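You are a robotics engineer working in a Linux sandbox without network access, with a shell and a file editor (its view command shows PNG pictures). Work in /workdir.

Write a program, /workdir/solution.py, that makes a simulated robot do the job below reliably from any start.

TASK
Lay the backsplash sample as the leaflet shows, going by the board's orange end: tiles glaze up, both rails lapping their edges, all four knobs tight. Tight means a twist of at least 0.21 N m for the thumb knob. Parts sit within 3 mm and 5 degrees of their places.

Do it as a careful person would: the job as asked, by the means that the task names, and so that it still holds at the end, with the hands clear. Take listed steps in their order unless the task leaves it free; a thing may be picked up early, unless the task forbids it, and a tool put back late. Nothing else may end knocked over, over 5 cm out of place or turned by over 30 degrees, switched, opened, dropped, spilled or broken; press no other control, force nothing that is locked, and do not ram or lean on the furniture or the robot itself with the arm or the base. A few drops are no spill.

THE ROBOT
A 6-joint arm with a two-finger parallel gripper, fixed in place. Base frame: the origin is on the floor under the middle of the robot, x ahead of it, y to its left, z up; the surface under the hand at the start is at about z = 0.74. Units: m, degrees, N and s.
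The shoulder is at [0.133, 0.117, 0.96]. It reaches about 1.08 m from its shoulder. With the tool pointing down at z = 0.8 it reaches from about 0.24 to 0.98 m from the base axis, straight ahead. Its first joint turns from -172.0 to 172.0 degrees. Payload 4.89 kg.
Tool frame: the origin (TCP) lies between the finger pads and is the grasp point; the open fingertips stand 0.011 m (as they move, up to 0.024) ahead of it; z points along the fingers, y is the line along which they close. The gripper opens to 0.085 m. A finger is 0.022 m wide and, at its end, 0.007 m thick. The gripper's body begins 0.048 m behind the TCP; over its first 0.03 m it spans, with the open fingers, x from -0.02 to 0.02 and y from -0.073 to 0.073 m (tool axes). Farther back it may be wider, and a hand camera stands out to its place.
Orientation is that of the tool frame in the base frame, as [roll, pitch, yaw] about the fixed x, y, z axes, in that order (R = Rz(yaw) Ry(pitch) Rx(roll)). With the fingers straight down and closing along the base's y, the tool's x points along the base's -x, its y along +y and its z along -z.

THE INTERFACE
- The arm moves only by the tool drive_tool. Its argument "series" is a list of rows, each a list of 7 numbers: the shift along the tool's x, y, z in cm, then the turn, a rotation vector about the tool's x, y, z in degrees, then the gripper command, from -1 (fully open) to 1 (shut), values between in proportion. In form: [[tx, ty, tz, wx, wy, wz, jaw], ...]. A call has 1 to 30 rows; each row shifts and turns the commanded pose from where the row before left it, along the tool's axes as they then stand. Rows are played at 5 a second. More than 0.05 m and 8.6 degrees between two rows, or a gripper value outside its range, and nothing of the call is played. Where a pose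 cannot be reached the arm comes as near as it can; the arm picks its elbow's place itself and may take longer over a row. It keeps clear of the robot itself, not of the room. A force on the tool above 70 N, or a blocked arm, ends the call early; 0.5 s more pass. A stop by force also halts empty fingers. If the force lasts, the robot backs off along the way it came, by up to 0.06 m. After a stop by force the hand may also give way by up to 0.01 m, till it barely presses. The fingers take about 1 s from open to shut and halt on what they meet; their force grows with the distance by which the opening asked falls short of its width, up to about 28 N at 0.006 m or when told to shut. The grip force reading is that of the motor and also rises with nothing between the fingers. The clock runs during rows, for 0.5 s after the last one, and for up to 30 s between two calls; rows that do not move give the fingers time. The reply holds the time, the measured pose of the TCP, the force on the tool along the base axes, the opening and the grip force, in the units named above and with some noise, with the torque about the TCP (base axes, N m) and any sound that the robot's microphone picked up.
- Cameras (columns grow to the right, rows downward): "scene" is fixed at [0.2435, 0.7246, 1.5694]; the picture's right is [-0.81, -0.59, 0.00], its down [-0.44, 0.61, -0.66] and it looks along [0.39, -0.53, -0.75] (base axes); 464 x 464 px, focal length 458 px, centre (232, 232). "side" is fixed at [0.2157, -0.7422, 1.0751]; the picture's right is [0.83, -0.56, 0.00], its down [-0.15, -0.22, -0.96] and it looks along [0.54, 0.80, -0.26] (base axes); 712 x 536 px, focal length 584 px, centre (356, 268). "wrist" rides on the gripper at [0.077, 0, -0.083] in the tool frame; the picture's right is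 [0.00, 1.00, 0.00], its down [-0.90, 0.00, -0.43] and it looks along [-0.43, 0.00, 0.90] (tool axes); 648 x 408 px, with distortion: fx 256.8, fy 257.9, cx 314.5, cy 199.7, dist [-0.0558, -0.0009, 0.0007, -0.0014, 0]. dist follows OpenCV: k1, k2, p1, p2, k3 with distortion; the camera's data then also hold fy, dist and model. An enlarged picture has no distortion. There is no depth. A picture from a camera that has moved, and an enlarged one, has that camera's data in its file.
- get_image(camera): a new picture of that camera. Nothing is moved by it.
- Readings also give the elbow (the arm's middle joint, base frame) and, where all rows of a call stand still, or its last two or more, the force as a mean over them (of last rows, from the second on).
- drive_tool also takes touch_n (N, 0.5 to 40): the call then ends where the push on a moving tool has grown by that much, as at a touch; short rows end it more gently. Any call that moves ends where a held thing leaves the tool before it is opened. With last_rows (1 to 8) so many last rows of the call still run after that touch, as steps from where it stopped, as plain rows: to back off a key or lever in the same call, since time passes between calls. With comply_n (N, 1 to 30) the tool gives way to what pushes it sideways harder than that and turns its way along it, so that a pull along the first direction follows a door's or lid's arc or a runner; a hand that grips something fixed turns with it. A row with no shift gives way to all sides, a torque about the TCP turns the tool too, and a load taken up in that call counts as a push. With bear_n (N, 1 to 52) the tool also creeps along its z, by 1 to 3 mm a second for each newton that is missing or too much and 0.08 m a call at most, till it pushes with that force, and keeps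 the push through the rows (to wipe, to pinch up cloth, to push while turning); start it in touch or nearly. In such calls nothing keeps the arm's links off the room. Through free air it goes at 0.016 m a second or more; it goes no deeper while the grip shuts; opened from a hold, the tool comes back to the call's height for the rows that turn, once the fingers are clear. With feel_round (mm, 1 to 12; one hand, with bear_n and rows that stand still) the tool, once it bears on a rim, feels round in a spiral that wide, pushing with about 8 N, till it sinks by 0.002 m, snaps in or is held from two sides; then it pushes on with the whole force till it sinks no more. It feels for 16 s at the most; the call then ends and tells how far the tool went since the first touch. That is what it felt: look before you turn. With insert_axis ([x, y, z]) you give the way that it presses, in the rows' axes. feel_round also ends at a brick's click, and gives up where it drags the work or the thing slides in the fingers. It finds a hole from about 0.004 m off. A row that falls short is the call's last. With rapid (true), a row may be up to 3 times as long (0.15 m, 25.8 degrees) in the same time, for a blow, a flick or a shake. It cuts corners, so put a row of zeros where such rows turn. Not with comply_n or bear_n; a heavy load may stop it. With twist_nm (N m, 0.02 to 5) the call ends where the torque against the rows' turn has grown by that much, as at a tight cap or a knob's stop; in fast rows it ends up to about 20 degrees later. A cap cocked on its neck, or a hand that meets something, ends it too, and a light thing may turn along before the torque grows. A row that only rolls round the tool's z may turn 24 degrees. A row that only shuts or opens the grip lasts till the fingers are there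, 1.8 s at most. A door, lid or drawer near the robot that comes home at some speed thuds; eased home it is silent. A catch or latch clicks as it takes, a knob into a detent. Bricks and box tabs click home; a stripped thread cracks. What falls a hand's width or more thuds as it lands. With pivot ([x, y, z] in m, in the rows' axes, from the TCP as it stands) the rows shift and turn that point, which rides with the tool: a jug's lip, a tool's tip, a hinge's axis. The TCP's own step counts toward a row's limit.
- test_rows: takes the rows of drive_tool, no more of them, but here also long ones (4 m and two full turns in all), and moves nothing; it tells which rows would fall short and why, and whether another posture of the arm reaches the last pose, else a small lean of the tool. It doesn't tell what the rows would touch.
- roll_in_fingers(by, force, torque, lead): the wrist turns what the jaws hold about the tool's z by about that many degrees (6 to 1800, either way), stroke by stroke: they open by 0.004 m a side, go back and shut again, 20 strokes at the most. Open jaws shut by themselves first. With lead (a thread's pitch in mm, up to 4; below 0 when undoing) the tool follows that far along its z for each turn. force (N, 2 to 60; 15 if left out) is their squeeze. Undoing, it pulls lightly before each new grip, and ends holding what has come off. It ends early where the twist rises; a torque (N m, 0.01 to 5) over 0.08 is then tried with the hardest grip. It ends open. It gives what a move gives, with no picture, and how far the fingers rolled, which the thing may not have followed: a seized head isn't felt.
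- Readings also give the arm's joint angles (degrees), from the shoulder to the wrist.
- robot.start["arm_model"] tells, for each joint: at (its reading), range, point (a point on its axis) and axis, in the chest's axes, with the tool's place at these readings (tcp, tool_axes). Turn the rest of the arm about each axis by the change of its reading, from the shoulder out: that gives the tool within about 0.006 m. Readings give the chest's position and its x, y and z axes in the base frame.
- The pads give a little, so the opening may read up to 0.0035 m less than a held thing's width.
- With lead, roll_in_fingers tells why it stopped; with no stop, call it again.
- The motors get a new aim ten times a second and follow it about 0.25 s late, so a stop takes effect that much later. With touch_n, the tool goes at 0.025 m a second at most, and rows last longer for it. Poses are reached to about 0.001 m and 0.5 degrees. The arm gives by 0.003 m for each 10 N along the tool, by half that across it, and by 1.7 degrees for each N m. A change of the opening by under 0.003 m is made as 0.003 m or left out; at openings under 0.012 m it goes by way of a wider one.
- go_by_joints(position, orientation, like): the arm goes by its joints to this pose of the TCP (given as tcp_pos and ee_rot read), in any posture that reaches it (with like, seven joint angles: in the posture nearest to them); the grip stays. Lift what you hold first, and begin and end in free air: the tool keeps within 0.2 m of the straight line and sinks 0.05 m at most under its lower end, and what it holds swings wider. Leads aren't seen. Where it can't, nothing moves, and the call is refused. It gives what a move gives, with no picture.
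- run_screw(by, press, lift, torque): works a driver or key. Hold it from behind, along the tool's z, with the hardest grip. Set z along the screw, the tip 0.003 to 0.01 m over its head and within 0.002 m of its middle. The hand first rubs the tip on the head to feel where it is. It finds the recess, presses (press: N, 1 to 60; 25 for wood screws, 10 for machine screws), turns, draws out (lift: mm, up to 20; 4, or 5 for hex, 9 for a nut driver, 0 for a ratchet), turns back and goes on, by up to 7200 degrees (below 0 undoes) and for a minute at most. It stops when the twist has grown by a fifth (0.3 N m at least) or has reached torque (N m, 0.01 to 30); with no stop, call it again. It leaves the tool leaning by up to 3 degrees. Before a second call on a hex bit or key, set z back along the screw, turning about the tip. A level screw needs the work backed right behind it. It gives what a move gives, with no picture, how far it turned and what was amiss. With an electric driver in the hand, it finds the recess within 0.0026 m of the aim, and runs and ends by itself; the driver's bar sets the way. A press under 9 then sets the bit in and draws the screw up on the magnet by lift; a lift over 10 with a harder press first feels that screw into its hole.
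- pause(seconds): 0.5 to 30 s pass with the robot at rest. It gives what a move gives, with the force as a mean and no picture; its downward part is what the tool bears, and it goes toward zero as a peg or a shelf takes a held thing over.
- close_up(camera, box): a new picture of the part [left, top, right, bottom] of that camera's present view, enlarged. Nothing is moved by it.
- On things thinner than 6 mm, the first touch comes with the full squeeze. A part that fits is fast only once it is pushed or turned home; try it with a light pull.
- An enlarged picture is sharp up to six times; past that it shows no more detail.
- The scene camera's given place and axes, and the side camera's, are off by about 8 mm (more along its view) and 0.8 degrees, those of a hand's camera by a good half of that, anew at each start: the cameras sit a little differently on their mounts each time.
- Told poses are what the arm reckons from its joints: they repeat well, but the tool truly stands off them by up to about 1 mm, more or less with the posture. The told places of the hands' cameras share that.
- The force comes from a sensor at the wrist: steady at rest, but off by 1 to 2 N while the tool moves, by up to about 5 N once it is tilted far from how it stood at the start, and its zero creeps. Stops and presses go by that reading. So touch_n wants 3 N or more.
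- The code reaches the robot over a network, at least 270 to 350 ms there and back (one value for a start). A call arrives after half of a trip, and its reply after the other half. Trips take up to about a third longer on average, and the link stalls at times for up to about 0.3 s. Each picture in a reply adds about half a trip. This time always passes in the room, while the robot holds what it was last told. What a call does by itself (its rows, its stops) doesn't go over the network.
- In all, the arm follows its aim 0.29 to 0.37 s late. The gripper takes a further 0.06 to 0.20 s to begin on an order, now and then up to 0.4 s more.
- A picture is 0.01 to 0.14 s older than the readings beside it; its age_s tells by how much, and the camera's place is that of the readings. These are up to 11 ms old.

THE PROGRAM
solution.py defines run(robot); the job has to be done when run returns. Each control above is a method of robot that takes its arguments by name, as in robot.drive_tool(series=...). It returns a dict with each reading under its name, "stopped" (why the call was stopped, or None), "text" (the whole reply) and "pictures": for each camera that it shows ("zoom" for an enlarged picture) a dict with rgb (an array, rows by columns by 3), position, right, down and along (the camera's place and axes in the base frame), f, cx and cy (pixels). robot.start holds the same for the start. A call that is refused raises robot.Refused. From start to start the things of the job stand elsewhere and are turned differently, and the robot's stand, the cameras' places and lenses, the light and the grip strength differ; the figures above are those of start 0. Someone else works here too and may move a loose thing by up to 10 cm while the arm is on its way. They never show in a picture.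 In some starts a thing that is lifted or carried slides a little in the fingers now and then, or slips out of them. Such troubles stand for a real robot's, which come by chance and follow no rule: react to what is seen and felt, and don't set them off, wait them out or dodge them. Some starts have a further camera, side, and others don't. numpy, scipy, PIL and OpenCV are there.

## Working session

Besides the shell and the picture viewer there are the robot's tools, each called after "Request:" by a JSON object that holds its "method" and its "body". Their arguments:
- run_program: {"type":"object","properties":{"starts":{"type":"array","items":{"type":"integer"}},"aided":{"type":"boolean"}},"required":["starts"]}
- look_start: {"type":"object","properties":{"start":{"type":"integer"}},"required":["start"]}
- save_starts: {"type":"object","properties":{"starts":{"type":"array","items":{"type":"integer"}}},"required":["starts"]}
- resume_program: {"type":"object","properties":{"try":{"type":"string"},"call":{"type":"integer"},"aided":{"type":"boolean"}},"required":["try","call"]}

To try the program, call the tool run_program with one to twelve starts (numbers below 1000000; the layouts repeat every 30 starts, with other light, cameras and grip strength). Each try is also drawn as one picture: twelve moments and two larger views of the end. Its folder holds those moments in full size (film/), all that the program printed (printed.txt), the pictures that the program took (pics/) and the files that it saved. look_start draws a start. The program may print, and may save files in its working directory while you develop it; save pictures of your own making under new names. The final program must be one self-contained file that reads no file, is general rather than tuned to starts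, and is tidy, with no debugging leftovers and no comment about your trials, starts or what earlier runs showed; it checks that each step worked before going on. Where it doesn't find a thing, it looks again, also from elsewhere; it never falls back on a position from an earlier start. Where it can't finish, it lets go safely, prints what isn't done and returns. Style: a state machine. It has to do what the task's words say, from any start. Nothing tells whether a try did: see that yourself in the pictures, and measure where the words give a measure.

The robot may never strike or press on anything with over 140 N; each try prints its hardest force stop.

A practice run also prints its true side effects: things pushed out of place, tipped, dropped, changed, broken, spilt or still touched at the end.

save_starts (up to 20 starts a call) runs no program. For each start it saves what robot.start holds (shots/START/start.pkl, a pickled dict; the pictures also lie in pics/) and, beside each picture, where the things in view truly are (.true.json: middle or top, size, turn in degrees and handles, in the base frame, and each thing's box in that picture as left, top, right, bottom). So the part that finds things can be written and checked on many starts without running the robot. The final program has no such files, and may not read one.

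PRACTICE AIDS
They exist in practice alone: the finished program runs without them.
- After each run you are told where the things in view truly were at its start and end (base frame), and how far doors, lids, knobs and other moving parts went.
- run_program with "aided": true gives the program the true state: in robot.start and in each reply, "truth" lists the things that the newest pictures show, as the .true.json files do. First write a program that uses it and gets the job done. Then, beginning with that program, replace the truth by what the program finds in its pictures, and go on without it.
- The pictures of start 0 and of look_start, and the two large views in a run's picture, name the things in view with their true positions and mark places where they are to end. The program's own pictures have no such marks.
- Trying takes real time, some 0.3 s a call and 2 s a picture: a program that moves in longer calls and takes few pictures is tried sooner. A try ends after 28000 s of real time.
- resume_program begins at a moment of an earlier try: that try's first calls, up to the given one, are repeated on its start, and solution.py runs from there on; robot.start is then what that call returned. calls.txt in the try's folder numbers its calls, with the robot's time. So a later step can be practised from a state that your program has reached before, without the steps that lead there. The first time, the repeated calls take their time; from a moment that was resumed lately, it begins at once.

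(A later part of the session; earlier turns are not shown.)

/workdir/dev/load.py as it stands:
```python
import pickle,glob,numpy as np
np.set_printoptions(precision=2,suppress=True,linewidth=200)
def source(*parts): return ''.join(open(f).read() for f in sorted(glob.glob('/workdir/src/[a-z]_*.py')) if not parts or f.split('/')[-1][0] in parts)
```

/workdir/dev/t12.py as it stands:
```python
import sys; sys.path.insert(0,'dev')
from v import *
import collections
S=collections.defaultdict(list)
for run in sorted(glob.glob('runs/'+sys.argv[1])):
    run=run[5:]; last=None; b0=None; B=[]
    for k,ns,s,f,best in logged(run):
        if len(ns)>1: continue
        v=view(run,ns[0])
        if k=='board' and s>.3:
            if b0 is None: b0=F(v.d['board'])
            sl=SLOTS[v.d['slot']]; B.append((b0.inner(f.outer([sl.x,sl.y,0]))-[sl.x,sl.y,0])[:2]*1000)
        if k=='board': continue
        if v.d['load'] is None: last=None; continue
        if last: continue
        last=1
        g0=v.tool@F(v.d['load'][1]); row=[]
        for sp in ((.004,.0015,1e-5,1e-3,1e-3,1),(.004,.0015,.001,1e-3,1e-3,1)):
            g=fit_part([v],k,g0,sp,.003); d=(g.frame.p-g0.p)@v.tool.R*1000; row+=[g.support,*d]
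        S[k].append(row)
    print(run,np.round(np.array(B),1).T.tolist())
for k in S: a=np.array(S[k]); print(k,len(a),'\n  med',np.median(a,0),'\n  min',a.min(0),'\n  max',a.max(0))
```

```bash
cd /workdir && cat dev/build.py dev/ed.py dev/v.py && ls dev runs && cat dev/hook.py 2>/dev/null
```

```text
import sys,re,glob
sys.path.insert(0,'/workdir/dev')
src=''.join(open(f).read() for f in sorted(glob.glob('/workdir/src/[a-z]_*.py')))
if len(sys.argv)>1:
    job=src[src.index('class Job'):]
    states=sorted(set(re.findall(r'(?:return|else|state =) self\.(\w+)\b(?![.(\[])',job))&set(re.findall(r'def (\w+)\(self\)',job)))
    stop=sys.argv[2] if len(sys.argv)>2 else 'None'
    src+=f'\nSTATES={states}\nSAVE_VIEWS=True\nSTOP_AT={stop}\n'+open('/workdir/dev/hook.py').read()
    if len(sys.argv)>3: src+=open(sys.argv[3]).read()
    print(states)
compile(src,'solution.py','exec'); open('/workdir/solution.py','w').write(src); print(len(src.splitlines()),'lines')
def ed(name,*pairs):
    import glob
    p=glob.glob(f'/workdir/src/{name}_*.py')[0]; s=open(p).read()
    for a,b in zip(pairs[::2],pairs[1::2]):
        if isinstance(a,tuple):
            i=s.index(a[0]); j=s.index(a[1],i); s=s[:i]+b+s[j:]
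        else:
            assert s.count(a)==1,(s.count(a),a); s=s.replace(a,b)
    open(p,'w').write(s)
import sys; sys.path.insert(0,'/workdir/dev')
from load import *
import re
exec(source())
def F(x): return None if x is None else Frame(*x)
def view(run,n):
    d=pickle.load(open(glob.glob(f'/workdir/runs/{run}')[0]+'/views/%03d.pkl'%n,'rb'))
    v=View.__new__(View); v.rgb=cv2.imdecode(d['jpg'],1).astype('f4'); v.told=F(d['told']); v.focal=d['focal']; v.centre=d['centre']; v.tool=F(d['tool']); v.opening=d['opening']; v.remount(F(d['mount'])); v.d=d; v.n=n
    return v
def table_of(v):
    d=v.d; T=Table(); T.z=d['z']; T.board=F(d['board']); T.leaflet=F(d['leaflet']); T.outline=d['outline']; T.laid=[SLOTS[i] for i in d['laid']]; T.loose=[Part(k,F(f)) for k,f in d['loose']]; return T
def logged(run):
    out=[]
    for l in open(glob.glob(f'/workdir/runs/{run}')[0]+'/log.txt'):
        m=re.search(r'fit (best )?(\w+) v (\[.*?\]) sup (\S+) .* at (\[.*?\]) (\S+)',l)
        if m: out.append((m[2],eval(m[3]),float(m[4]),level(*eval(m[5]),float(m[6])),bool(m[1])))
    return out
def draw(v,f,kind,sc=1.,covers=(),crop=None):
    e=board_edges(f.inner(v.eye.p)) if kind=='board' else part_edges(kind,f.inner(v.eye.p))
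    im=cv2.resize(v.rgb.astype('u1'),None,fx=sc,fy=sc,interpolation=cv2.INTER_CUBIC)
    P,A,O,_,W=measure_edges(v,v.clear_mask(covers),f,e,.0012)
    if len(P):
      for p,o,w in zip(v.project(P),O,W): cv2.circle(im,tuple(np.round((p+.5)*sc-.5).astype(int)),1,(255,255,0) if w>.1 and abs(o)<.0006 else (255,0,0),-1)
    if crop:
        c=(v.project(f.p)*sc).astype(int); x0=int(np.clip(c[0]-crop[0]//2,0,im.shape[1]-crop[0])); y0=int(np.clip(c[1]-crop[1]//2,0,im.shape[0]-crop[1])); im=im[y0:y0+crop[1],x0:x0+crop[0]].copy()
    cv2.putText(im,f'{v.n} {kind}',(4,14),0,.5,(0,255,255),1)
    return im
def sheet(ims,cols,out='/tmp/m.png'):
    h=max(i.shape[0] for i in ims); w=max(i.shape[1] for i in ims); M=np.zeros((h*((len(ims)+cols-1)//cols),w*cols,3),'u1')
    for k,i in enumerate(ims): M[k//cols*h:k//cols*h+i.shape[0],k%cols*w:k%cols*w+i.shape[1]]=i
    cv2.imwrite(out,M[...,::-1])
if __name__=='__main__':
    # v.py cols scale cropw croph run:n[:kind] ...
    cols,sc,cw,ch=int(sys.argv[1]),float(sys.argv[2]),int(sys.argv[3]),int(sys.argv[4]); ims=[]
    for a in sys.argv[5:]:
        run,ns,*k=a.split(':')
        for n in map(int,ns.split(',')):
            v=view(run,n); c=[x for x in logged(run) if n in x[1] and (not k or x[0]==k[0])]
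            ims.append(draw(v,c[0][3],c[0][0],sc,crop=(cw,ch) if cw else None) if c else cv2.resize(v.rgb.astype('u1'),None,fx=sc,fy=sc))
    sheet(ims,cols)
dev:
build.py
ed.py
geo.py
hook.py
load.py
mini.py
mont.py
p1_arm.py
plot.py
t1.py
t10.py
t11.py
t12.py
t2.py
t3.py
t4.py
t5.py
t6.py
t7.py
t8.py
t9.py
truth.py
v.py

runs:
002_start0
004_start0
005_start0
006_start0
007_start0
008_start0
009_start0
009_start7
010_start31
010_start33
010_start35
010_start36
010_start42
010_start52
010_start56
010_start57
011_start60
011_start63
011_start65
011_start82
012_start60
012_start63
012_start65
012_start82
013_start61
013_start66
013_start69
013_start72
013_start79
013_start88


# ======================= DEV HOOK =======================
import pickle, time as _time, traceback, os
_LOG=open('log.txt','w'); _J=[None]; _N=[0]; _KEEP=[]
def _log(*a):
    t=_J[0].arm.reading['time_s'] if _J[0] else 0
    print('%7.1f'%t,*a,file=_LOG,flush=True)
def _r(v,n=1): return np.round(np.asarray(v,float),n).tolist()
def _wrap(owner,name,after):
    f=getattr(owner,name) if not isinstance(owner,dict) else owner[name]
    def g(*a,**k):
        r=f(*a,**k); after(r,*a,**k); return r
    g.__name__=name
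    if isinstance(owner,dict): owner[name]=g
    else: setattr(owner,name,g)
_depth=[0]
def _fit(r,views,kind,guess,spread,reach,covers=()):
    if _depth[0]: return
    d=guess.inverse()@r.frame
    _log('    fit',kind,'v',[v.n for v in views],'sup %.2f'%r.support,'d',_r(d.p*1000,2),_r(rotation_vector(d.R),2),'at',_r(r.frame.p,4),'%.1f'%r.frame.angle)
_wrap(globals(),'fit_part',_fit)
_bf=best_fit
def best_fit(views,part,spread,covers):
    _depth[0]+=1; r=_bf(views,part,spread,covers); _depth[0]-=1; _fit(r,views,'best '+part.kind,part.frame,spread,0); return r
def _fe(r,views,model,guess,spread,reach,covers=()):
    if model is board_edges: _fit(r,views,'board',guess,spread,reach)
_wrap(globals(),'fit_edges',_fe)
_wrap(globals(),'fit_mount',lambda r,*a:_log('    mount sup %.2f'%r[0].support,_r(r[0].frame.p,4),'%.2f'%r[0].frame.angle,_r(r[1].p*1000),_r(rotation_vector(r[1].R),2)))
def _look(v,arm,box):
    v.n=_N[0]; _N[0]+=1
    if SAVE_VIEWS:
        os.makedirs('views',exist_ok=True)
        J=_J[0]; T=J.table; fr=lambda f: None if f is None else (f.p,f.R)
        pickle.dump(dict(jpg=cv2.imencode('.png',v.rgb.astype('u1'))[1],told=fr(v.told),focal=v.focal,centre=v.centre,tool=fr(v.tool),opening=v.opening,mount=fr(arm.mount),
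            board=fr(T.board),leaflet=fr(T.leaflet),z=T.z,outline=T.outline,laid=[SLOTS.index(s) for s in T.laid],loose=[(p.kind,fr(p.frame)) for p in T.loose],slot=SLOTS.index(J.slot),
            load=None if J.hand.load is None else (J.hand.load.kind,fr(J.hand.load.frame)),state=_S[0]),open('views/%03d.pkl'%v.n,'wb'))
_wrap(Arm,'look',_look)
_wrap(Arm,'feel_down',lambda r,arm,pose,*a:_log('    feel',None if r is None else round(r*1000,2),'xy',_r((arm.tool.p-pose.p)[:2]*1000),'F',arm.reading['contact_force'],'T',arm.reading['wrist_torque']))
def _st(r,arm,pose,points,tol):
    e=arm.tool.outer(points)-pose.outer(points); _log('    settle',_r(e.mean(0)*1000,2),'max %.2f'%(np.linalg.norm(e[:,:2],axis=1).max()*1000))
_wrap(Arm,'settle',_st)
_wrap(Arm,'roll',lambda r,*a,**k:_log('    roll',r.get('fingers rolled'),r['tcp_pos'],r['ee_rot'],r['stopped']))
_wrap(Hand,'pick',lambda r,h,p,g:_log('    picked',p.kind,g,'w',h.arm.width,_r(h.load.frame.p*1000)))
_wrap(Hand,'fingertip_pose',lambda r,h,p,s,sh:_log('    tip pose',_r(r.p,3),'yaw %.0f'%r.yaw,'lean',_r(r.lean,0),'shift',_r(sh*1000)) if np.any(sh) else None)
_wrap(Table,'best_plan',lambda r,*a:_log('    plan',r.part.kind,_r(r.part.frame.p,3),'%.3f'%r.cost,tuple(r.grasp),None if r.shift is None else _r(r.shift*1000,0),[b.kind for b in r.blockers]))
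def _mp(r,J): _log('    loose',[(p.kind,_r(p.frame.p,3),round(p.frame.angle)) for p in J.table.loose],'leaflet',_r(J.table.leaflet.p,3),round(J.table.leaflet.angle),'z',round(J.table.z,4))
_wrap(Job,'map_parts',_mp)
_S=['']
def _state(name):
    f=getattr(Job,name)
    def g(self):
        _S[0]=name; _log(name,SLOTS.index(self.slot),self.slot.kind,'call',_C[0]); t=_time.process_time()
        try:
            r=f(self)
            if STOP_AT and STOP_AT(self): print('dev stop'); return None
            return r
        except Trouble as e:
            _log('TROUBLE',name,e,'w',self.arm.width); raise
        finally:
            t=_time.process_time()-t
            if t>3: _log('    cpu %.1f'%t)
    g.__name__=name; setattr(Job,name,g)
for _n in [n for n,f in vars(Job).items() if callable(f) and n in STATES]: _state(_n)
_C=[0]
class _Robot:
    def __init__(s,r): s._r=r; s.start=r.start; s.Refused=r.Refused
    def __getattr__(s,n):
        f=getattr(s._r,n)
        def g(**k):
            _C[0]+=1; r=f(**k)
            if r.get('stopped') and 'as was asked' not in r['stopped']: _log('    STOP',r['stopped'],r.get('contact_force'),r.get('tcp_pos'))
            if r.get('sound') or 'thud' in r['text'] or 'crack' in r['text']: _log('    SOUND',[l for l in r['text'].split('\n') if 'sound' in l or 'thud' in l or 'crack' in l])
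            return r
        return g
def run(robot):
    _J[0]=J=Job(_Robot(robot))
    try: J.run()
    except Exception:
        _log(traceback.format_exc()); print(traceback.format_exc()[-600:])
    _log('END laid',len(J.table.laid),'tight',len(J.tight),'board',_r(J.table.board.p,4) if J.table.board is not None else None)
```

```bash
cd /workdir && for r in runs/013_*; do echo "== $r"; grep -n "TROUBLE\|STOP" $r/log.txt | head -30; done
```

```text
== runs/013_start61
196:  581.1     STOP stopped in row 11: the held thing left the tool; the commanded pose is now the measured one [-0.2, 0.1, 0.3] [0.6925, 0.2804, 0.8218]
197:  584.3 TROUBLE align stopped in row 11: the held thing left the tool; the commanded pose is now the measured one w 0.0143
220:  672.8     STOP stopped in row 21: the held thing left the tool; the commanded pose is now the measured one [0.1, 1.0, 0.0] [0.7687, -0.0067, 0.822]
221:  677.8 TROUBLE align stopped in row 21: the held thing left the tool; the commanded pose is now the measured one w 0.0105
357: 1063.2 TROUBLE align the rail part has slid in the fingers w 0.0351
384: 1162.7 TROUBLE lower the rail part doesn't go down w 0.0343
470: 1616.5     STOP the twist at the wrist rose to the torque asked for [-0.5, 1.4, -0.1] [0.7074, 0.166, 0.8076]
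519: 1872.9     STOP the twist at the wrist rose to the torque asked for [-0.1, 0.5, -0.7] [0.724, -0.0927, 0.8075]
555: 2120.1     STOP the twist at the wrist rose to the torque asked for [-0.1, -0.1, -0.9] [0.9015, 0.1792, 0.8077]
591: 2355.4     STOP the twist at the wrist rose to the torque asked for [0.2, 0.0, -1.0] [0.9187, -0.0798, 0.8075]
== runs/013_start66
85:  297.1 TROUBLE park the table has no free spot w 0.0343
109:  374.1 TROUBLE park the table has no free spot w 0.0343
134:  457.7 TROUBLE park the table has no free spot w 0.0343
158:  535.5 TROUBLE park the table has no free spot w 0.0343
182:  614.2 TROUBLE park the table has no free spot w 0.0343
206:  690.8 TROUBLE park the table has no free spot w 0.0343
== runs/013_start69
83:  261.7     STOP stopped in row 13: the held thing left the tool; the commanded pose is now the measured one [0.4, -0.1, -0.1] [0.8353, 0.2846, 0.8233]
84:  265.0 TROUBLE align stopped in row 13: the held thing left the tool; the commanded pose is now the measured one w 0.0168
122:  398.5     STOP stopped in row 5: the held thing left the tool; the commanded pose is now the measured one [0.3, 0.2, -0.4] [0.8308, 0.344, 0.8275]
123:  400.0 TROUBLE align stopped in row 5: the held thing left the tool; the commanded pose is now the measured one w 0.0272
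212:  698.2     STOP stopped in row 12: the held thing left the tool; the commanded pose is now the measured one [0.3, -0.4, -0.4] [0.6772, 0.3804, 0.8229]
213:  701.2 TROUBLE align stopped in row 12: the held thing left the tool; the commanded pose is now the measured one w 0.0332
325: 1049.2 TROUBLE align the white part has slid in the fingers w 0.05
485: 1620.0     STOP the twist at the wrist rose to the torque asked for [0.2, -0.3, 0.1] [0.7239, 0.267, 0.808]
521: 1872.9     STOP the twist at the wrist rose to the torque asked for [-0.2, -0.4, -0.3] [0.7406, 0.0071, 0.808]
557: 2125.8     STOP the twist at the wrist rose to the torque asked for [-0.2, -0.6, -0.8] [0.9186, 0.2793, 0.8088]
593: 2367.6     STOP the twist at the wrist rose to the torque asked for [-0.6, -0.5, -0.3] [0.9352, 0.0198, 0.8081]
== runs/013_start72
130:  395.1 TROUBLE inspect the green part isn't where it was seen w 0.0851
181:  549.7 TROUBLE align the green part has slid in the fingers w 0.0499
447: 1467.2     STOP the twist at the wrist rose to the torque asked for [0.7, 0.8, 0.1] [0.7384, 0.1202, 0.8081]
490: 1703.8     STOP the twist at the wrist rose to the torque asked for [1.0, 0.7, 1.5] [0.7503, -0.1394, 0.8083]
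526: 1956.9     STOP the twist at the wrist rose to the torque asked for [1.3, 1.3, 0.6] [0.9339, 0.1292, 0.8086]
562: 2208.7     STOP the twist at the wrist rose to the torque asked for [0.7, 0.9, 0.7] [0.9461, -0.1306, 0.8078]
== runs/013_start79
23:  102.2     STOP stopped in row 7: the held thing left the tool; the commanded pose is now the measured one [0.0, -0.6, -0.4] [0.7023, -0.0027, 0.8266]
24:  104.4 TROUBLE align stopped in row 7: the held thing left the tool; the commanded pose is now the measured one w 0.0
115:  378.6 TROUBLE park the table has no free spot w 0.0343
117:  378.6 TROUBLE recover the table has no free spot w 0.0343
119:  378.6 TROUBLE recover the table has no free spot w 0.0343
121:  378.6 TROUBLE recover the table has no free spot w 0.0343
123:  378.6 TROUBLE recover the table has no free spot w 0.0343
125:  378.6 TROUBLE recover the table has no free spot w 0.0343
127:  378.6 TROUBLE recover the table has no free spot w 0.0343
129:  378.6 TROUBLE recover the table has no free spot w 0.0343
131:  378.6 TROUBLE recover the table has no free spot w 0.0343
133:  378.6 TROUBLE recover the table has no free spot w 0.0343
135:  378.6 TROUBLE recover the table has no free spot w 0.0343
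137:  378.6 TROUBLE recover the table has no free spot w 0.0343
139:  378.6 TROUBLE recover the table has no free spot w 0.0343
== runs/013_start88
151:  458.4 TROUBLE pick the green part is no longer in its place w 0.056
387: 1283.8     STOP the twist at the wrist rose to the torque asked for [0.4, -0.9, -0.4] [0.6268, 0.1082, 0.808]
431: 1523.7     STOP the twist at the wrist rose to the torque asked for [0.3, -0.1, 0.3] [0.643, -0.1516, 0.8071]
467: 1780.0     STOP the twist at the wrist rose to the torque asked for [-0.4, -0.6, -0.1] [0.8212, 0.1202, 0.8074]
503: 2021.0     STOP the twist at the wrist rose to the torque asked for [0.1, -0.4, 0.3] [0.8375, -0.1391, 0.8073]
```

```bash
cd /workdir && ls runs/013_start61 runs/013_start61/film | head -50; sed -n 185,235p runs/013_start61/log.txt | cut -c1-330; echo ...; sed -n 340,420p runs/013_start61/log.txt | cut -c1-300
```

```text
runs/013_start61:
calls.txt
film
film.png
log.txt
pics
printed.txt
solution.py
views

runs/013_start61/film:
00_0s.png
01_67s.png
02_133s.png
03_216s.png
04_339s.png
05_520s.png
06_797s.png
07_985s.png
08_1216s.png
09_1506s.png
10_2001s.png
11_2390s.png
  554.5     plan green [0.66, 0.406, 0.753] 0.004 (180, 0.0, 0.006) None []
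  554.5 inspect 6 green call 260
  562.6     fit best green v [51] sup 1.00 d [0.01, -0.4, 0.0] [0.0, 0.0, 0.01] at [0.6603, 0.4067, 0.7525] 135.7
  562.6     fit white v [51] sup 1.00 d [0.33, 0.26, -0.0] [-0.0, -0.0, -0.05] at [0.788, 0.3874, 0.7525] 4.7
  562.6 choose 6 green call 264
  562.6     plan green [0.66, 0.407, 0.753] 0.004 (180, 0.0, 0.006) None []
  562.6 pick 6 green call 264
  568.9     fit green v [52] sup 1.00 d [-0.65, 0.73, 0.0] [-0.0, 0.0, -0.05] at [0.6602, 0.4057, 0.7525] 135.7
  576.8     settle [0.0, -0.36, 0.64] max 0.56
  581.1     picked green Grasp(turn=180, lead=0.0, depth=0.006) w 0.05 [-0.0, 0.0, 14.8]
  581.1 align 6 green call 273
  581.1     STOP stopped in row 11: the held thing left the tool; the commanded pose is now the measured one [-0.2, 0.1, 0.3] [0.6925, 0.2804, 0.8218]
  584.3 TROUBLE align stopped in row 11: the held thing left the tool; the commanded pose is now the measured one w 0.0143
  584.3 recover 6 green call 274
  590.6     feel 9.1 xy [0.2, -0.4] F [0.3, 0.2, 0.3] T [-0.03, 0.04, 0.0]
  602.9     feel -3.7 xy [-0.6, -0.4] F [0.5, 0.1, 0.4] T [-0.02, 0.05, 0.01]
  606.6 survey 6 green call 281
  639.3 find_board 6 green call 298
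  639.3 measure_board 6 green call 298
  651.3     fit board v [61, 62] sup 1.00 d [-1.7, 0.8, -0.0] [0.0, -0.0, -0.21] at [0.8129, 0.0431, 0.7595] -86.2
  651.3     fit board v [61, 62] sup 1.00 d [-0.03, -0.01, -0.0] [0.0, -0.0, 0.0] at [0.8129, 0.0432, 0.7595] -86.2
  651.3 map_parts 6 green call 302
  651.3     loose [('white', [0.788, 0.388, 0.753], 2), ('white', [0.652, -0.436, 0.753], 81), ('white', [0.68, -0.304, 0.753], 81), ('white', [0.808, 0.46, 0.753], 179), ('rail', [0.752, -0.548, 0.757], 0), ('rail', [0.796, -0.2, 0.757], 0), ('green', [0.676, 0.336, 0.753], 143), ('knob', [0.582, 0.174, 0.757], 0), ('knob', [0.
  651.3 choose 6 green call 302
  651.3     plan green [0.676, 0.336, 0.753] 0.003 (180, 0.0, 0.006) None []
  651.3 inspect 6 green call 302
  659.1     fit best green v [63] sup 1.00 d [0.53, -2.31, 0.0] [0.0, 0.0, 0.91] at [0.677, 0.3382, 0.7525] 143.8
  659.1     fit white v [63] sup 1.00 d [-0.15, -0.81, 0.0] [0.0, 0.0, 2.03] at [0.7879, 0.3872, 0.7525] 4.4
  659.1 choose 6 green call 304
  659.1     plan green [0.677, 0.338, 0.753] 0.003 (180, 0.0, 0.006) None []
  659.1 pick 6 green call 304
  664.8     fit green v [64] sup 1.00 d [-0.62, 0.78, 0.0] [-0.0, 0.0, 0.01] at [0.677, 0.3372, 0.7525] 143.8
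  668.0     settle [-0.08, -0.26, -0.26] max 0.46
  672.8     picked green Grasp(turn=180, lead=0.0, depth=0.006) w 0.05 [-0.0, 0.0, 14.9]
  672.8 align 6 green call 310
  672.8     STOP stopped in row 21: the held thing left the tool; the commanded pose is now the measured one [0.1, 1.0, 0.0] [0.7687, -0.0067, 0.822]
  677.8 TROUBLE align stopped in row 21: the held thing left the tool; the commanded pose is now the measured one w 0.0105
  677.8 recover 6 green call 311
  689.1     feel -3.7 xy [-0.0, -0.1] F [0.0, 0.2, 0.3] T [-0.04, 0.01, 0.01]
  692.7 survey 6 green call 316
  724.8 find_board 6 green call 333
  724.8 measure_board 6 green call 333
  736.9     fit board v [73, 74] sup 0.94 d [-1.78, 0.98, -0.0] [-0.0, -0.0, -0.17] at [0.8128, 0.043, 0.7595] -86.2
  736.9     fit board v [73, 74] sup 0.92 d [-0.01, 0.01, -0.0] [-0.0, -0.0, -0.01] at [0.8128, 0.0431, 0.7595] -86.2
  736.9 map_parts 6 green call 337
  736.9     loose [('white', [0.788, 0.388, 0.753], 5), ('white', [0.652, -0.436, 0.753], 81), ('white', [0.68, -0.3, 0.753], 81), ('white', [0.808, 0.46, 0.753], 179), ('rail', [0.8, -0.204, 0.757], 0), ('rail', [0.752, -0.548, 0.757], 0), ('knob', [0.58, -0.09, 0.757], 0), ('knob', [0.638, -0.108, 0.757], 0), ('knob', [0.582, 
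  736.9 choose 6 green call 337
  736.9     plan green [0.744, 0.008, 0.776] 0.027 (0, 0.0, 0.0033) None []
  736.9 inspect 6 green call 337
  742.5     fit best green v [75] sup 0.94 d [-2.67, -2.4, 0.0] [-0.0, 0.0, -4.36] at [0.7418, 0.0052, 0.7755] 5.2
  752.2     fit best green v [75, 76, 77] sup 1.00 d [-3.45, -2.72, 7.0] [9.15, -8.51, -2.76] at [0.7411, 0.0047, 0.7825] 6.1
...
 1037.7     fit green v [102, 103] sup 1.00 d [-1.22, 0.34, 0.0] [-0.0, 0.0, 0.07] at [0.7943, -0.1064, 0.7725] 3.9
 1037.7     fit white v [102, 103] sup 0.96 d [-0.09, 0.06, 0.0] [0.0, -0.0, -0.01] at [0.8379, 0.0827, 0.7725] 3.8
 1037.7     fit white v [102, 103] sup 0.98 d [-0.23, 0.55, 0.0] [0.0, 0.0, 0.36] at [0.7755, 0.1892, 0.7725] 4.2
 1037.7     fit white v [102, 103] sup 1.00 d [0.57, 0.7, 0.0] [0.0, 0.0, -0.01] at [0.8767, -0.0742, 0.7725] -86.2
 1037.7     fit white v [102, 103] sup 1.00 d [-0.28, 0.2, -0.0] [-0.0, -0.0, 0.22] at [0.7627, -0.0259, 0.7725] -85.9
 1037.7 choose 10 white call 489
 1037.7     plan rail [0.795, -0.201, 0.756] 0.021 (0, 0.04, 0.006) None []
 1037.7 inspect 11 rail call 489
 1044.4     fit best rail v [104, 105] sup 1.00 d [-0.38, 0.43, -0.0] [0.0, 0.0, 0.0] at [0.7944, -0.2003, 0.7565] -0.5
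 1044.4 choose 11 rail call 493
 1044.4     plan rail [0.794, -0.2, 0.756] 0.021 (0, 0.04, 0.006) None []
 1044.4 pick 11 rail call 493
 1049.8     fit rail v [106] sup 1.00 d [0.44, 0.19, 0.0] [0.0, 0.0, 0.07] at [0.7948, -0.2001, 0.7565] -0.4
 1054.1     settle [-0.03, 0.11, -0.03] max 0.33
 1058.2     picked rail Grasp(turn=0, lead=0.04, depth=0.006) w 0.0343 [-40.0, 0.0, 17.3]
 1058.2 align 11 rail call 500
 1063.2     fit rail v [107] sup 0.64 d [-0.72, -0.67, 0.0] [-0.0, 0.0, -1.41] at [0.9094, 0.0478, 0.8121] 90.3
 1063.2 TROUBLE align the rail part has slid in the fingers w 0.0351
 1063.2 recover 11 rail call 502
 1074.3     feel 0.82 xy [0.8, -0.5] F [-0.9, 1.1, 2.2] T [-0.16, 0.22, -0.12]
 1077.8 survey 11 rail call 507
 1109.0 find_board 11 rail call 524
 1109.0 measure_board 11 rail call 524
 1120.4     fit board v [116, 117] sup 1.00 d [-3.47, 0.86, 0.0] [0.0, 0.0, -0.2] at [0.8129, 0.0429, 0.7595] -86.2
 1120.4     fit board v [116, 117] sup 1.00 d [-0.07, 0.0, 0.0] [0.0, 0.0, -0.01] at [0.8129, 0.0429, 0.7595] -86.2
 1120.4 map_parts 11 rail call 528
 1120.4     loose [('rail', [0.752, -0.548, 0.757], 0), ('rail', [0.856, -0.2, 0.757], 0), ('knob', [0.606, 0.226, 0.757], 0), ('knob', [0.582, 0.176, 0.757], 0), ('knob', [0.64, -0.108, 0.757], 0), ('knob', [0.58, -0.09, 0.757], 0)] leaflet [1.044, 0.04, 0.74] 2 z 0.7395
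 1120.4 choose 11 rail call 528
 1120.4     plan rail [0.856, -0.2, 0.757] 0.021 (0, 0.04, 0.006) None []
 1120.4 inspect 11 rail call 528
 1128.1     fit best rail v [118, 119] sup 1.00 d [-0.89, -0.4, -0.0] [0.0, 0.0, 0.3] at [0.8551, -0.2004, 0.7565] 0.3
 1128.1 choose 11 rail call 532
 1128.1     plan rail [0.855, -0.2, 0.756] 0.021 (0, 0.04, 0.006) None []
 1128.1 pick 11 rail call 532
 1133.5     fit rail v [120] sup 1.00 d [0.07, 0.13, 0.0] [0.0, 0.0, 0.06] at [0.8552, -0.2003, 0.7565] 0.4
 1139.5     settle [-0.21, 0.06, 0.27] max 0.32
 1143.6     picked rail Grasp(turn=0, lead=0.04, depth=0.006) w 0.0343 [-40.0, 0.0, 17.0]
 1143.6 align 11 rail call 540
 1148.5     fit rail v [121] sup 1.00 d [0.47, 0.76, 0.0] [-0.0, 0.0, 0.05] at [0.9052, 0.05, 0.8117] 93.4
 1148.5     fit board v [121] sup 1.00 d [-0.0, 0.14, -0.0] [0.0, 0.0, 0.07] at [0.813, 0.0429, 0.7595] -86.1
 1159.9     settle [0.1, 0.12, 0.71] max 0.32
 1159.9     fit rail v [122] sup 1.00 d [0.21, -0.55, 0.0] [-0.0, 0.0, -0.04] at [0.9055, 0.0495, 0.8067] 93.9
 1159.9 lower 11 rail call 550
 1162.7     feel 10.11 xy [-0.1, -0.5] F [-2.2, 0.2, -1.9] T [-0.22, -0.21, 0.11]
 1162.7 TROUBLE lower the rail part doesn't go down w 0.0343
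 1162.7 recover 11 rail call 551
 1173.8     feel 0.4 xy [-0.0, -0.3] F [0.3, 1.0, 1.1] T [-0.22, 0.26, 0.03]
 1177.2 survey 11 rail call 556
 1208.8 find_board 11 rail call 573
 1208.8 measure_board 11 rail call 573
 1219.5     fit board v [131, 132] sup 1.00 d [-1.32, 1.01, 0.0] [0.0, 0.0, -0.15] at [0.8131, 0.0429, 0.7595] -86.2
 1219.5     fit board v [131, 132] sup 1.00 d [-0.01, -0.0, 0.0] [0.0, 0.0, 0.0] at [0.8131, 0.0429, 0.7595] -86.1
 1219.5 map_parts 11 rail call 577
 1219.5     loose [('rail', [0.752, -0.548, 0.757], 0), ('rail', [0.86, -0.2, 0.757], -1), ('knob', [0.582, 0.174, 0.757], 0), ('knob', [0.604, 0.226, 0.757], 0), ('knob', [0.638, -0.108, 0.757], 0), ('knob', [0.58, -0.088, 0.757], 0)] leaflet [1.044, 0.04, 0.74] 2 z 0.7395
 1219.5 choose 11 rail call 577
 1219.5     plan rail [0.86, -0.2, 0.757] 0.021 (0, 0.04, 0.006) None []
 1219.5 inspect 11 rail call 577
 1227.1     fit best rail v [133, 134] sup 1.00 d [-5.14, -1.27, -0.0] [0.0, 0.0, 0.54] at [0.8548, -0.2012, 0.7565] -0.1
 1227.1 choose 11 rail call 581
 1227.1     plan rail [0.855, -0.201, 0.756] 0.021 (0, 0.04, 0.006) None []
 1227.1 pick 11 rail call 581
 1232.2     fit rail v [135] sup 1.00 d [0.02, 0.43, 0.0] [0.0, 0.0, 0.03] at [0.8549, -0.2008, 0.7565] -0.0
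 1238.1     settle [-0.09, -0.3, 0.17] max 0.50
 1242.3     picked rail Grasp(turn=0, lead=0.04, depth=0.006) w 0.0343 [-40.0, 0.0, 16.9]
 1242.3 align 11 rail call 589
 1247.3     fit rail v [136] sup 1.00 d [0.24, 0.2, 0.0] [-0.0, 0.0, 0.08] at [0.9048, 0.0495, 0.811] 93.7
 1247.3     fit board v [136] sup 1.00 d [-0.0, -0.04, 0.0] [-0.0, 0.0, 0.02] at [0.813, 0.0429, 0.7595] -86.1
 1268.0     settle [-0.18, 0.29, -0.18] max 0.93
 1268.0     fit rail v [137] sup 1.00 d [0.04, 0.01, 0.0] [-0.0, 0.0, -0.01] at [0.9047, 0.0494, 0.8058] 94.2
 1268.0 lower 11 rail call 605
 1274.0     feel 0.41 xy [0.2, -0.1] F [-0.3, 0.9, 0.9] T [-0.23, -0.05, 0.0]
 1276.9 check 11 rail call 609
 1287.7     fit rail v [138, 139] sup 1.00 d [-0.51, -0.14, -0.0] [0.0, 0.0, -0.06] at [0.905, 0.0486, 0.7765] 93.8
 1299.8     feel -0.4 xy [0.5, 0.1] F [-0.7, 1.1, 0.4] T [-0.16, -0.12, 0.01]
 1307.7     feel -0.2 xy [-0.1, 0.1] F [-0.5, 1.1, 0.6] T [-0.16, -0.07, 0.0]
 1307.7 choose 11 rail call 622
 1307.7     plan rail [0.752, -0.548, 0.757] 0.022 (0, 0.04, 0.006) None []
 1307.7 inspect 12 rail call 622
 1320.8     fit best rail v [140, 141] sup 1.00 d [-1.99, 2.89, -0.0] [0.0, 0.0, -0.01] at [0.75, -0.5451, 0.7565] -0.0
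 1320.8 choose 12 rail call 628
 1320.8     plan rail [0.75, -0.545, 0.756] 0.022 (0, 0.04, 0.006) None []
```

```bash
cd /workdir && sed -n 55,112p runs/013_start66/log.txt | cut -c1-420; python dev/t12.py '013*'
```

```text
  230.4 choose 1 blue call 107
  230.4     plan blue [0.882, 0.359, 0.754] 0.002 (0, 0.0, 0.006) None []
  230.4 pick 1 blue call 107
  235.4     fit blue v [30] sup 0.89 d [0.44, 0.49, 0.0] [-0.0, 0.0, -0.02] at [0.8815, 0.3599, 0.7537] 55.6
  238.8     settle [0.28, 0.12, -0.06] max 0.47
  242.8     picked blue Grasp(turn=0, lead=0.0, depth=0.006) w 0.0499 [-0.0, 0.0, 15.8]
  242.8 align 1 blue call 113
  247.1     fit blue v [31] sup 1.00 d [-0.91, 0.26, -0.0] [0.0, 0.0, -0.25] at [0.855, 0.1325, 0.8082] 1.1
  247.1     fit board v [31] sup 0.99 d [0.1, -0.07, 0.0] [0.0, 0.0, 0.0] at [0.8572, 0.0385, 0.7607] -89.0
  250.3     settle [0.08, -0.09, -0.47] max 0.27
  250.3     fit blue v [32] sup 1.00 d [-0.02, -0.06, 0.0] [0.0, -0.0, -0.14] at [0.8557, 0.1314, 0.779] 0.6
  250.3 lower 1 blue call 117
  253.5     feel -0.1 xy [-0.1, -0.3] F [-0.4, -0.4, -0.5] T [0.07, -0.06, 0.01]
  256.4 check 1 blue call 120
  261.3     fit blue v [33] sup 1.00 d [0.38, 0.4, -0.0] [-0.0, 0.0, 0.2] at [0.856, 0.1312, 0.7737] -88.8
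  273.2     feel -0.2 xy [-0.0, 0.2] F [-0.5, 0.2, -0.4] T [-0.01, -0.06, 0.02]
  273.2 choose 1 blue call 128
  273.2     plan blue [1.084, -0.26, 0.754] 0.511 (0, 0.0, 0.006) [-150.0, 55.0, 0.0] ['rail']
  273.2     plan rail [0.824, -0.204, 0.758] 0.001 (0, 0.0, 0.006) None []
  273.2 inspect 2 blue call 128
  285.2     fit best rail v [34, 35] sup 1.00 d [-4.6, 1.59, -0.0] [0.0, 0.0, -1.06] at [0.8194, -0.2024, 0.7577] -1.1
  285.2     fit green v [34, 35] sup 0.98 d [-0.58, -1.21, 0.0] [-0.0, -0.0, -0.44] at [0.8487, -0.2789, 0.7537] 173.4
  285.2 choose 2 blue call 134
  285.2     plan blue [1.084, -0.26, 0.754] 0.511 (0, 0.0, 0.006) [-150.0, 55.0, 0.0] ['rail']
  285.2     plan rail [0.819, -0.202, 0.758] 0.001 (0, 0.0, 0.006) None []
  285.2 pick 2 blue call 134
  290.1     fit rail v [36] sup 1.00 d [-0.0, 0.04, 0.0] [-0.0, 0.0, 0.01] at [0.8194, -0.2024, 0.7577] -1.0
  293.0     settle [0.12, -0.42, 0.47] max 0.48
  297.1     picked rail Grasp(turn=0, lead=0.0, depth=0.006) w 0.0343 [-0.0, 0.0, 17.0]
  297.1 park 2 blue call 140
  297.1 TROUBLE park the table has no free spot w 0.0343
  297.1 recover 2 blue call 140
  306.3     feel 0.1 xy [0.3, 0.1] F [-0.7, 0.0, 0.1] T [0.0, 0.03, 0.04]
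  309.7 survey 2 blue call 145
  341.2 find_board 2 blue call 162
  341.2 measure_board 2 blue call 162
  353.2     fit board v [45, 46] sup 1.00 d [-2.05, 0.7, 0.0] [0.0, 0.0, -0.05] at [0.8572, 0.0384, 0.7607] -89.1
  353.2     fit board v [45, 46] sup 1.00 d [0.01, -0.0, 0.0] [0.0, 0.0, 0.0] at [0.8572, 0.0384, 0.7607] -89.1
  353.2 map_parts 2 blue call 166
  353.2     loose [('blue', [1.084, -0.26, 0.754], 0), ('white', [0.784, 0.368, 0.754], 7), ('white', [0.688, -0.312, 0.754], 0), ('white', [0.768, -0.452, 0.754], 86), ('green', [0.64, 0.48, 0.754], 93), ('white', [0.952, 0.572, 0.754], 29), ('green', [0.848, -0.28, 0.754], 174), ('green', [0.86, -0.424, 0.754], 79), ('rail', [0.828, -0.2, 0.758], 0), ('rail', [0.804, 0.292, 0.758], 180), ('green', [0.736, 0.488, 0.
  353.2 choose 2 blue call 166
  353.2     plan blue [1.084, -0.26, 0.754] 0.511 (0, 0.0, 0.006) [-150.0, 55.0, 0.0] ['rail']
  353.2     plan rail [0.828, -0.2, 0.758] 0.001 (0, 0.0, 0.006) None []
  353.2 inspect 2 blue call 166
  361.9     fit best rail v [47, 48] sup 1.00 d [-2.97, 0.47, -0.0] [0.0, 0.0, -0.03] at [0.825, -0.1995, 0.7577] -0.0
  361.9     fit green v [47, 48] sup 0.95 d [-0.49, -1.32, 0.0] [0.0, -0.0, -0.35] at [0.8486, -0.2787, 0.7537] 173.5
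  361.9 choose 2 blue call 170
  361.9     plan blue [1.084, -0.26, 0.754] 0.511 (0, 0.0, 0.006) [-150.0, 55.0, 0.0] ['rail']
  361.9     plan rail [0.825, -0.2, 0.758] 0.001 (0, 0.0, 0.006) None []
  361.9 pick 2 blue call 170
  367.1     fit rail v [49] sup 1.00 d [-0.0, 0.11, 0.0] [-0.0, 0.0, 0.07] at [0.825, -0.1994, 0.7577] 0.0
  370.0     settle [0.05, -0.19, -0.33] max 0.34
  374.1     picked rail Grasp(turn=0, lead=0.0, depth=0.006) w 0.0343 [-0.0, 0.0, 16.5]
  374.1 park 2 blue call 176
  374.1 TROUBLE park the table has no free spot w 0.0343
  374.1 recover 2 blue call 176
  383.2     feel -0.1 xy [-0.3, 0.1] F [-0.7, -0.5, -0.4] T [0.06, -0.04, -0.01]
  386.8 survey 2 blue call 181
013_start61 [[-0.1, 0.0, 0.1, 0.2, 0.1, 0.1, 0.1, 0.0, 0.1, 0.5, 0.4, 0.1, 0.1, 0.1, 0.2, -0.1, 0.0], [-0.0, -0.0, -0.0, 0.1, -0.2, -0.2, -0.3, -0.0, -0.0, -0.1, 0.1, -0.1, -0.1, -0.0, 0.2, 0.0, -0.0]]
013_start66 [[-0.1, -0.0], [0.2, 0.0]]
013_start69 [[-0.3, -0.3, -0.1, 0.1, 0.2, 0.3, -0.2, -0.1, 0.1, -0.1, 0.7, 0.7, 0.2, 0.8, 0.1, 0.2], [0.3, 0.0, 0.3, 0.1, -0.0, 0.2, 0.2, -0.3, -0.0, 0.2, 0.4, 0.1, 0.2, 0.6, -0.0, 0.6]]
013_start72 [[-0.1, -0.1, 0.0, 0.4, 0.0, 0.1, 0.2, 0.0, -0.1, -0.1, 0.0, -0.0, -0.1, 0.5, 0.2, 0.0, -0.1, -0.1, -0.1, 0.3], [-0.0, 0.2, 0.1, 0.4, -0.1, 0.1, -0.1, -0.2, -0.0, 0.1, 0.1, -0.2, 0.3, -0.1, -0.1, -0.2, -0.1, -0.3, 0.0, -0.3]]
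013_start79 [[0.2, 0.2], [0.3, 0.0]]
013_start88 [[-0.2, 0.2, -0.1, 0.2, 0.2, 0.1, 0.1, 0.1, 0.2, 0.1, 0.2, 0.5, 0.6, 0.1, 0.1, 0.1, 0.2, 0.2], [-0.0, 0.2, -0.0, 0.3, 0.1, -0.0, 0.1, 0.0, -0.1, 0.1, 0.1, -0.1, -0.1, 0.2, 0.3, 0.4, 0.4, 0.3]]
liner 6 
  med [ 0.86 -0.26  0.3   0.    0.96 -0.25  0.18  0.23] 
  min [ 0.79 -1.12 -0.4  -0.    0.78 -0.99 -0.4  -0.01] 
  max [1.   0.63 0.97 0.   1.   0.63 0.92 1.62]
blue 10 
  med [1.   0.82 0.18 0.   1.   0.59 0.18 0.22] 
  min [ 0.92  0.02 -0.36 -0.    1.   -0.39 -0.36 -0.16] 
  max [1.   1.32 0.64 0.   1.   1.13 0.81 0.99]
green 17 
  med [ 0.93  0.11  0.23 -0.    1.    0.33  0.24 -0.35] 
  min [ 0.72 -3.18 -0.06 -0.    0.76 -3.23 -0.23 -1.31] 
  max [1.   1.41 0.99 0.   1.   1.08 0.87 0.83]
white 17 
  med [ 1.   -0.44  0.26 -0.    1.    0.02  0.32 -0.34] 
  min [ 0.68 -1.92 -0.28 -0.    0.82 -2.93 -0.26 -0.97] 
  max [1.   1.06 0.93 0.   1.   1.34 0.95 0.9 ]
rail 10 
  med [ 1.   -0.38  0.02 -0.    1.   -0.39  0.03 -0.02] 
  min [ 0.64 -0.7  -0.67 -0.    0.67 -0.67 -0.76 -0.62] 
  max [1.   0.72 0.76 0.   1.   0.61 0.76 0.32]
knob 16 
  med [ 0.99 -0.08  0.25  0.    0.99 -0.21  0.26  0.15] 
  min [ 0.93 -0.73 -0.36  0.    0.93 -0.82 -0.35  0.02] 
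  max [1.   0.74 1.17 0.   1.   0.53 1.17 0.29]
```

```bash
cd /workdir && cat dev/plot.py dev/truth.py dev/load.py; python dev/plot.py; ls shots | tr '\n' ' '; python -c "
import cv2; print(cv2.imread('/tmp/lay.png').shape)"
```

```text
import sys; sys.path.insert(0,'/workdir/dev')
from truth import *
import cv2
def rect(c,yaw,L,W):
    a=np.radians(yaw); u=np.array([np.cos(a),np.sin(a)]); v=np.array([-u[1],u[0]])
    return np.array([c+sx*L/2*u+sy*W/2*v for sx,sy in((1,1),(-1,1),(-1,-1),(1,-1))])
S=330
def px(p): p=np.atleast_2d(p); return np.stack([(0.72-p[:,1])*S,(1.25-p[:,0])*S],1).astype(np.int32)
ims=[]
for s in range(30):
    im=np.full((int(.8*S),int(1.3*S),3),(82,120,165),np.uint8)
    cv2.circle(im,tuple(px([0.06,0])[0]),int(.915*S),(0,0,255),1)
    for t in truth(s):
        n=t['name']; col={'blue':(200,80,30),'gree':(60,160,60),'whit':(255,255,255),'blac':(0,0,0),'edge':(190,190,190),'thum':(30,30,30),'tile':(130,130,130)}.get(n[:4],(0,255,255))
        sz=t['size']; cv2.fillPoly(im,[px(rect(np.array(t['centre'][:2]),t['yaw'],sz[0],sz[1]))],col)
    cv2.putText(im,str(s),(5,20),0,.7,(0,255,255),2); im[:,0]=0; im[0]=0
    ims.append(im)
cv2.imwrite('/tmp/lay.png',np.vstack([np.hstack(ims[i*5:i*5+5]) for i in range(6)]))
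print(truth(0)[0], truth(0)[-1])
for s in range(30):
    st=start(s); print(s,st['tcp_pos'],st['ee_rot'],st['joint angles'],list(st['pictures']))
import json,glob,numpy as np,pickle
def truth(s):
    th={}
    for f in glob.glob(f'/workdir/shots/{s}/pics/*.true.json'):
        for t in json.load(open(f))['things']:
            th[(t['name'],tuple(t['centre']))]=t
    return [th[k] for k in sorted(th)]
def start(s): return pickle.load(open(f'/workdir/shots/{s}/start.pkl','rb'))
import pickle,glob,numpy as np
np.set_printoptions(precision=2,suppress=True,linewidth=200)
def source(*parts): return ''.join(open(f).read() for f in sorted(glob.glob('/workdir/src/[a-z]_*.py')) if not parts or f.split('/')[-1][0] in parts)
{'name': 'black liner tile', 'centre': [0.619, 0.07, 0.746], 'size': [0.016, 0.16, 0.013], 'yaw': 2.0, 'tilt': 0, 'foot_top_z': [0.74, 0.753], 'box': [248, 194, 288, 240]} {'name': 'white long tile', 'centre': [0.814, 0.455, 0.746], 'size': [0.105, 0.05, 0.013], 'yaw': 17.0, 'tilt': 0, 'foot_top_z': [0.74, 0.753], 'box': [66, 268, 121, 302]}
0 [0.5712, -0.1585, 1.062] [-180.0, 0.0, -179.9] [-31.7, 4.7, 0.0, 97.0, 101.7, 90.0, -31.8] ['scene', 'wrist', 'side']
1 [0.4853, 0.0112, 0.981] [-180.0, 0.0, -180.0] [-16.9, -7.4, 0.0, 121.2, 113.8, 90.0, -16.9] ['scene', 'wrist', 'side']
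2 [0.4824, -0.1004, 1.024] [-180.0, 0.0, -179.9] [-31.4, -8.4, 0.0, 115.4, 107.0, 90.0, -31.4] ['scene', 'wrist', 'side']
3 [0.5178, 0.2151, 0.9915] [-180.0, 0.0, -180.0] [9.8, 3.5, 0.0, 109.1, 112.6, 90.0, 9.8] ['scene', 'wrist', 'side']
4 [0.5579, -0.0533, 1.06] [-180.0, 0.0, -180.0] [-21.7, -0.1, 0.0, 102.3, 102.2, 90.0, -21.7] ['scene', 'wrist', 'side']
5 [0.5001, 0.3545, 0.9949] [180.0, -0.1, -179.9] [25.1, 11.2, 0.0, 99.7, 110.9, 90.0, 25.1] ['scene', 'wrist', 'side']
6 [0.4693, -0.0505, 1.0085] [-179.9, -0.1, -179.9] [-26.0, -10.9, 0.0, 119.8, 108.8, 90.1, -26.0] ['scene', 'wrist', 'side']
7 [0.5651, -0.1533, 1.0397] [180.0, 0.0, -180.0] [-31.6, 4.3, 0.0, 100.7, 105.1, 90.0, -31.6] ['scene', 'wrist', 'side']
8 [0.5079, -0.1373, 1.0218] [-180.0, 0.0, -179.9] [-33.7, -3.3, 0.0, 111.2, 107.9, 90.0, -33.7] ['scene', 'wrist', 'side']
9 [0.4015, 0.4982, 0.9949] [-180.0, -0.1, -179.9] [42.7, 16.4, 0.0, 93.1, 109.4, 90.0, 42.6] ['scene', 'wrist', 'side']
10 [0.4864, 0.3045, 1.0887] [180.0, 0.1, -180.0] [20.7, 2.4, 0.0, 95.4, 97.9, 90.0, 20.8] ['scene', 'wrist', 'side']
11 [0.3444, 0.4734, 1.043] [180.0, 0.0, -179.9] [45.0, 7.5, 0.0, 96.7, 104.2, 90.0, 44.9] ['scene', 'wrist', 'side']
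12 [0.5307, 0.1808, 1.0777] [-180.0, 0.0, -180.0] [5.6, -0.1, 0.0, 99.6, 99.6, 90.0, 5.6] ['scene', 'wrist', 'side']
13 [0.37, 0.4436, 1.0057] [-180.0, -0.1, -179.9] [40.7, 7.5, 0.0, 102.4, 109.9, 90.0, 40.6] ['scene', 'wrist', 'side']
14 [0.3596, 0.2473, 1.0116] [-179.9, -0.1, 180.0] [19.4, -14.9, 0.0, 122.2, 107.2, 90.0, 19.4] ['scene', 'wrist', 'side']
15 [0.5881, 0.1222, 1.0136] [180.0, 0.0, 180.0] [-1.3, 7.3, 0.0, 101.4, 108.7, 90.0, -1.3] ['scene', 'wrist', 'side']
16 [0.3875, 0.2028, 1.0494] [-180.0, 0.0, 180.0] [11.4, -16.9, 0.0, 118.0, 101.0, 90.0, 11.4] ['scene', 'wrist', 'side']
17 [0.4277, 0.2471, 1.0747] [-180.0, 0.0, 180.0] [16.3, -8.7, 0.0, 108.0, 99.3, 90.0, 16.3] ['scene', 'wrist', 'side']
18 [0.5581, -0.275, 0.9954] [180.0, 0.0, 180.0] [-42.5, 11.7, 0.0, 99.0, 110.8, 90.0, -42.5] ['scene', 'wrist', 'side']
19 [0.4778, 0.3218, 1.0335] [-180.0, -0.1, 180.0] [22.8, 4.5, 0.0, 101.5, 105.9, 90.0, 22.8] ['scene', 'wrist', 'side']
20 [0.5179, 0.1607, 1.0511] [180.0, -0.1, -180.0] [3.3, -2.0, 0.0, 105.5, 103.4, 90.0, 3.3] ['scene', 'wrist', 'side']
21 [0.529, -0.082, 1.0413] [-180.0, 0.0, -179.9] [-26.3, -2.9, 0.0, 107.9, 104.9, 90.0, -26.4] ['scene', 'wrist', 'side']
22 [0.3575, 0.4626, 1.0725] [-180.0, 0.0, -179.9] [43.1, 6.4, 0.0, 93.5, 99.9, 90.0, 43.1] ['scene', 'wrist', 'side']
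23 [0.4391, -0.2269, 0.9899] [-180.0, 0.0, -179.9] [-48.6, -5.5, 0.0, 118.2, 112.7, 90.0, -48.7] ['scene', 'wrist', 'side']
24 [0.5563, 0.0643, 1.0875] [-179.9, 0.0, -180.0] [-8.1, -0.8, 0.0, 98.9, 98.1, 90.1, -8.1] ['scene', 'wrist', 'side']
25 [0.5493, 0.2029, 0.9861] [180.0, 0.0, -180.0] [7.9, 7.0, 0.0, 106.0, 113.0, 90.0, 7.9] ['scene', 'wrist', 'side']
26 [0.5863, -0.0008, 1.053] [179.9, 0.2, -180.0] [-14.9, 3.6, 0.0, 99.6, 103.3, 89.9, -14.9] ['scene', 'wrist', 'side']
27 [0.4593, -0.335, 0.993] [179.9, -0.1, -180.0] [-54.9, 5.6, 0.0, 106.6, 112.0, 90.0, -54.8] ['scene', 'wrist', 'side']
28 [0.544, -0.2975, 1.0598] [-180.0, 0.0, 180.0] [-45.2, 9.2, 0.0, 92.2, 101.5, 90.0, -45.2] ['scene', 'wrist', 'side']
29 [0.3286, 0.4534, 1.0461] [-179.9, -0.1, 180.0] [44.6, 4.0, 0.0, 100.1, 104.0, 90.0, 44.7] ['scene', 'wrist', 'side']
0 1 10 11 12 13 14 15 16 17 18 19 2 20 21 22 23 24 25 26 27 28 29 3 4 5 6 7 8 9 (1584, 2145, 3)
```

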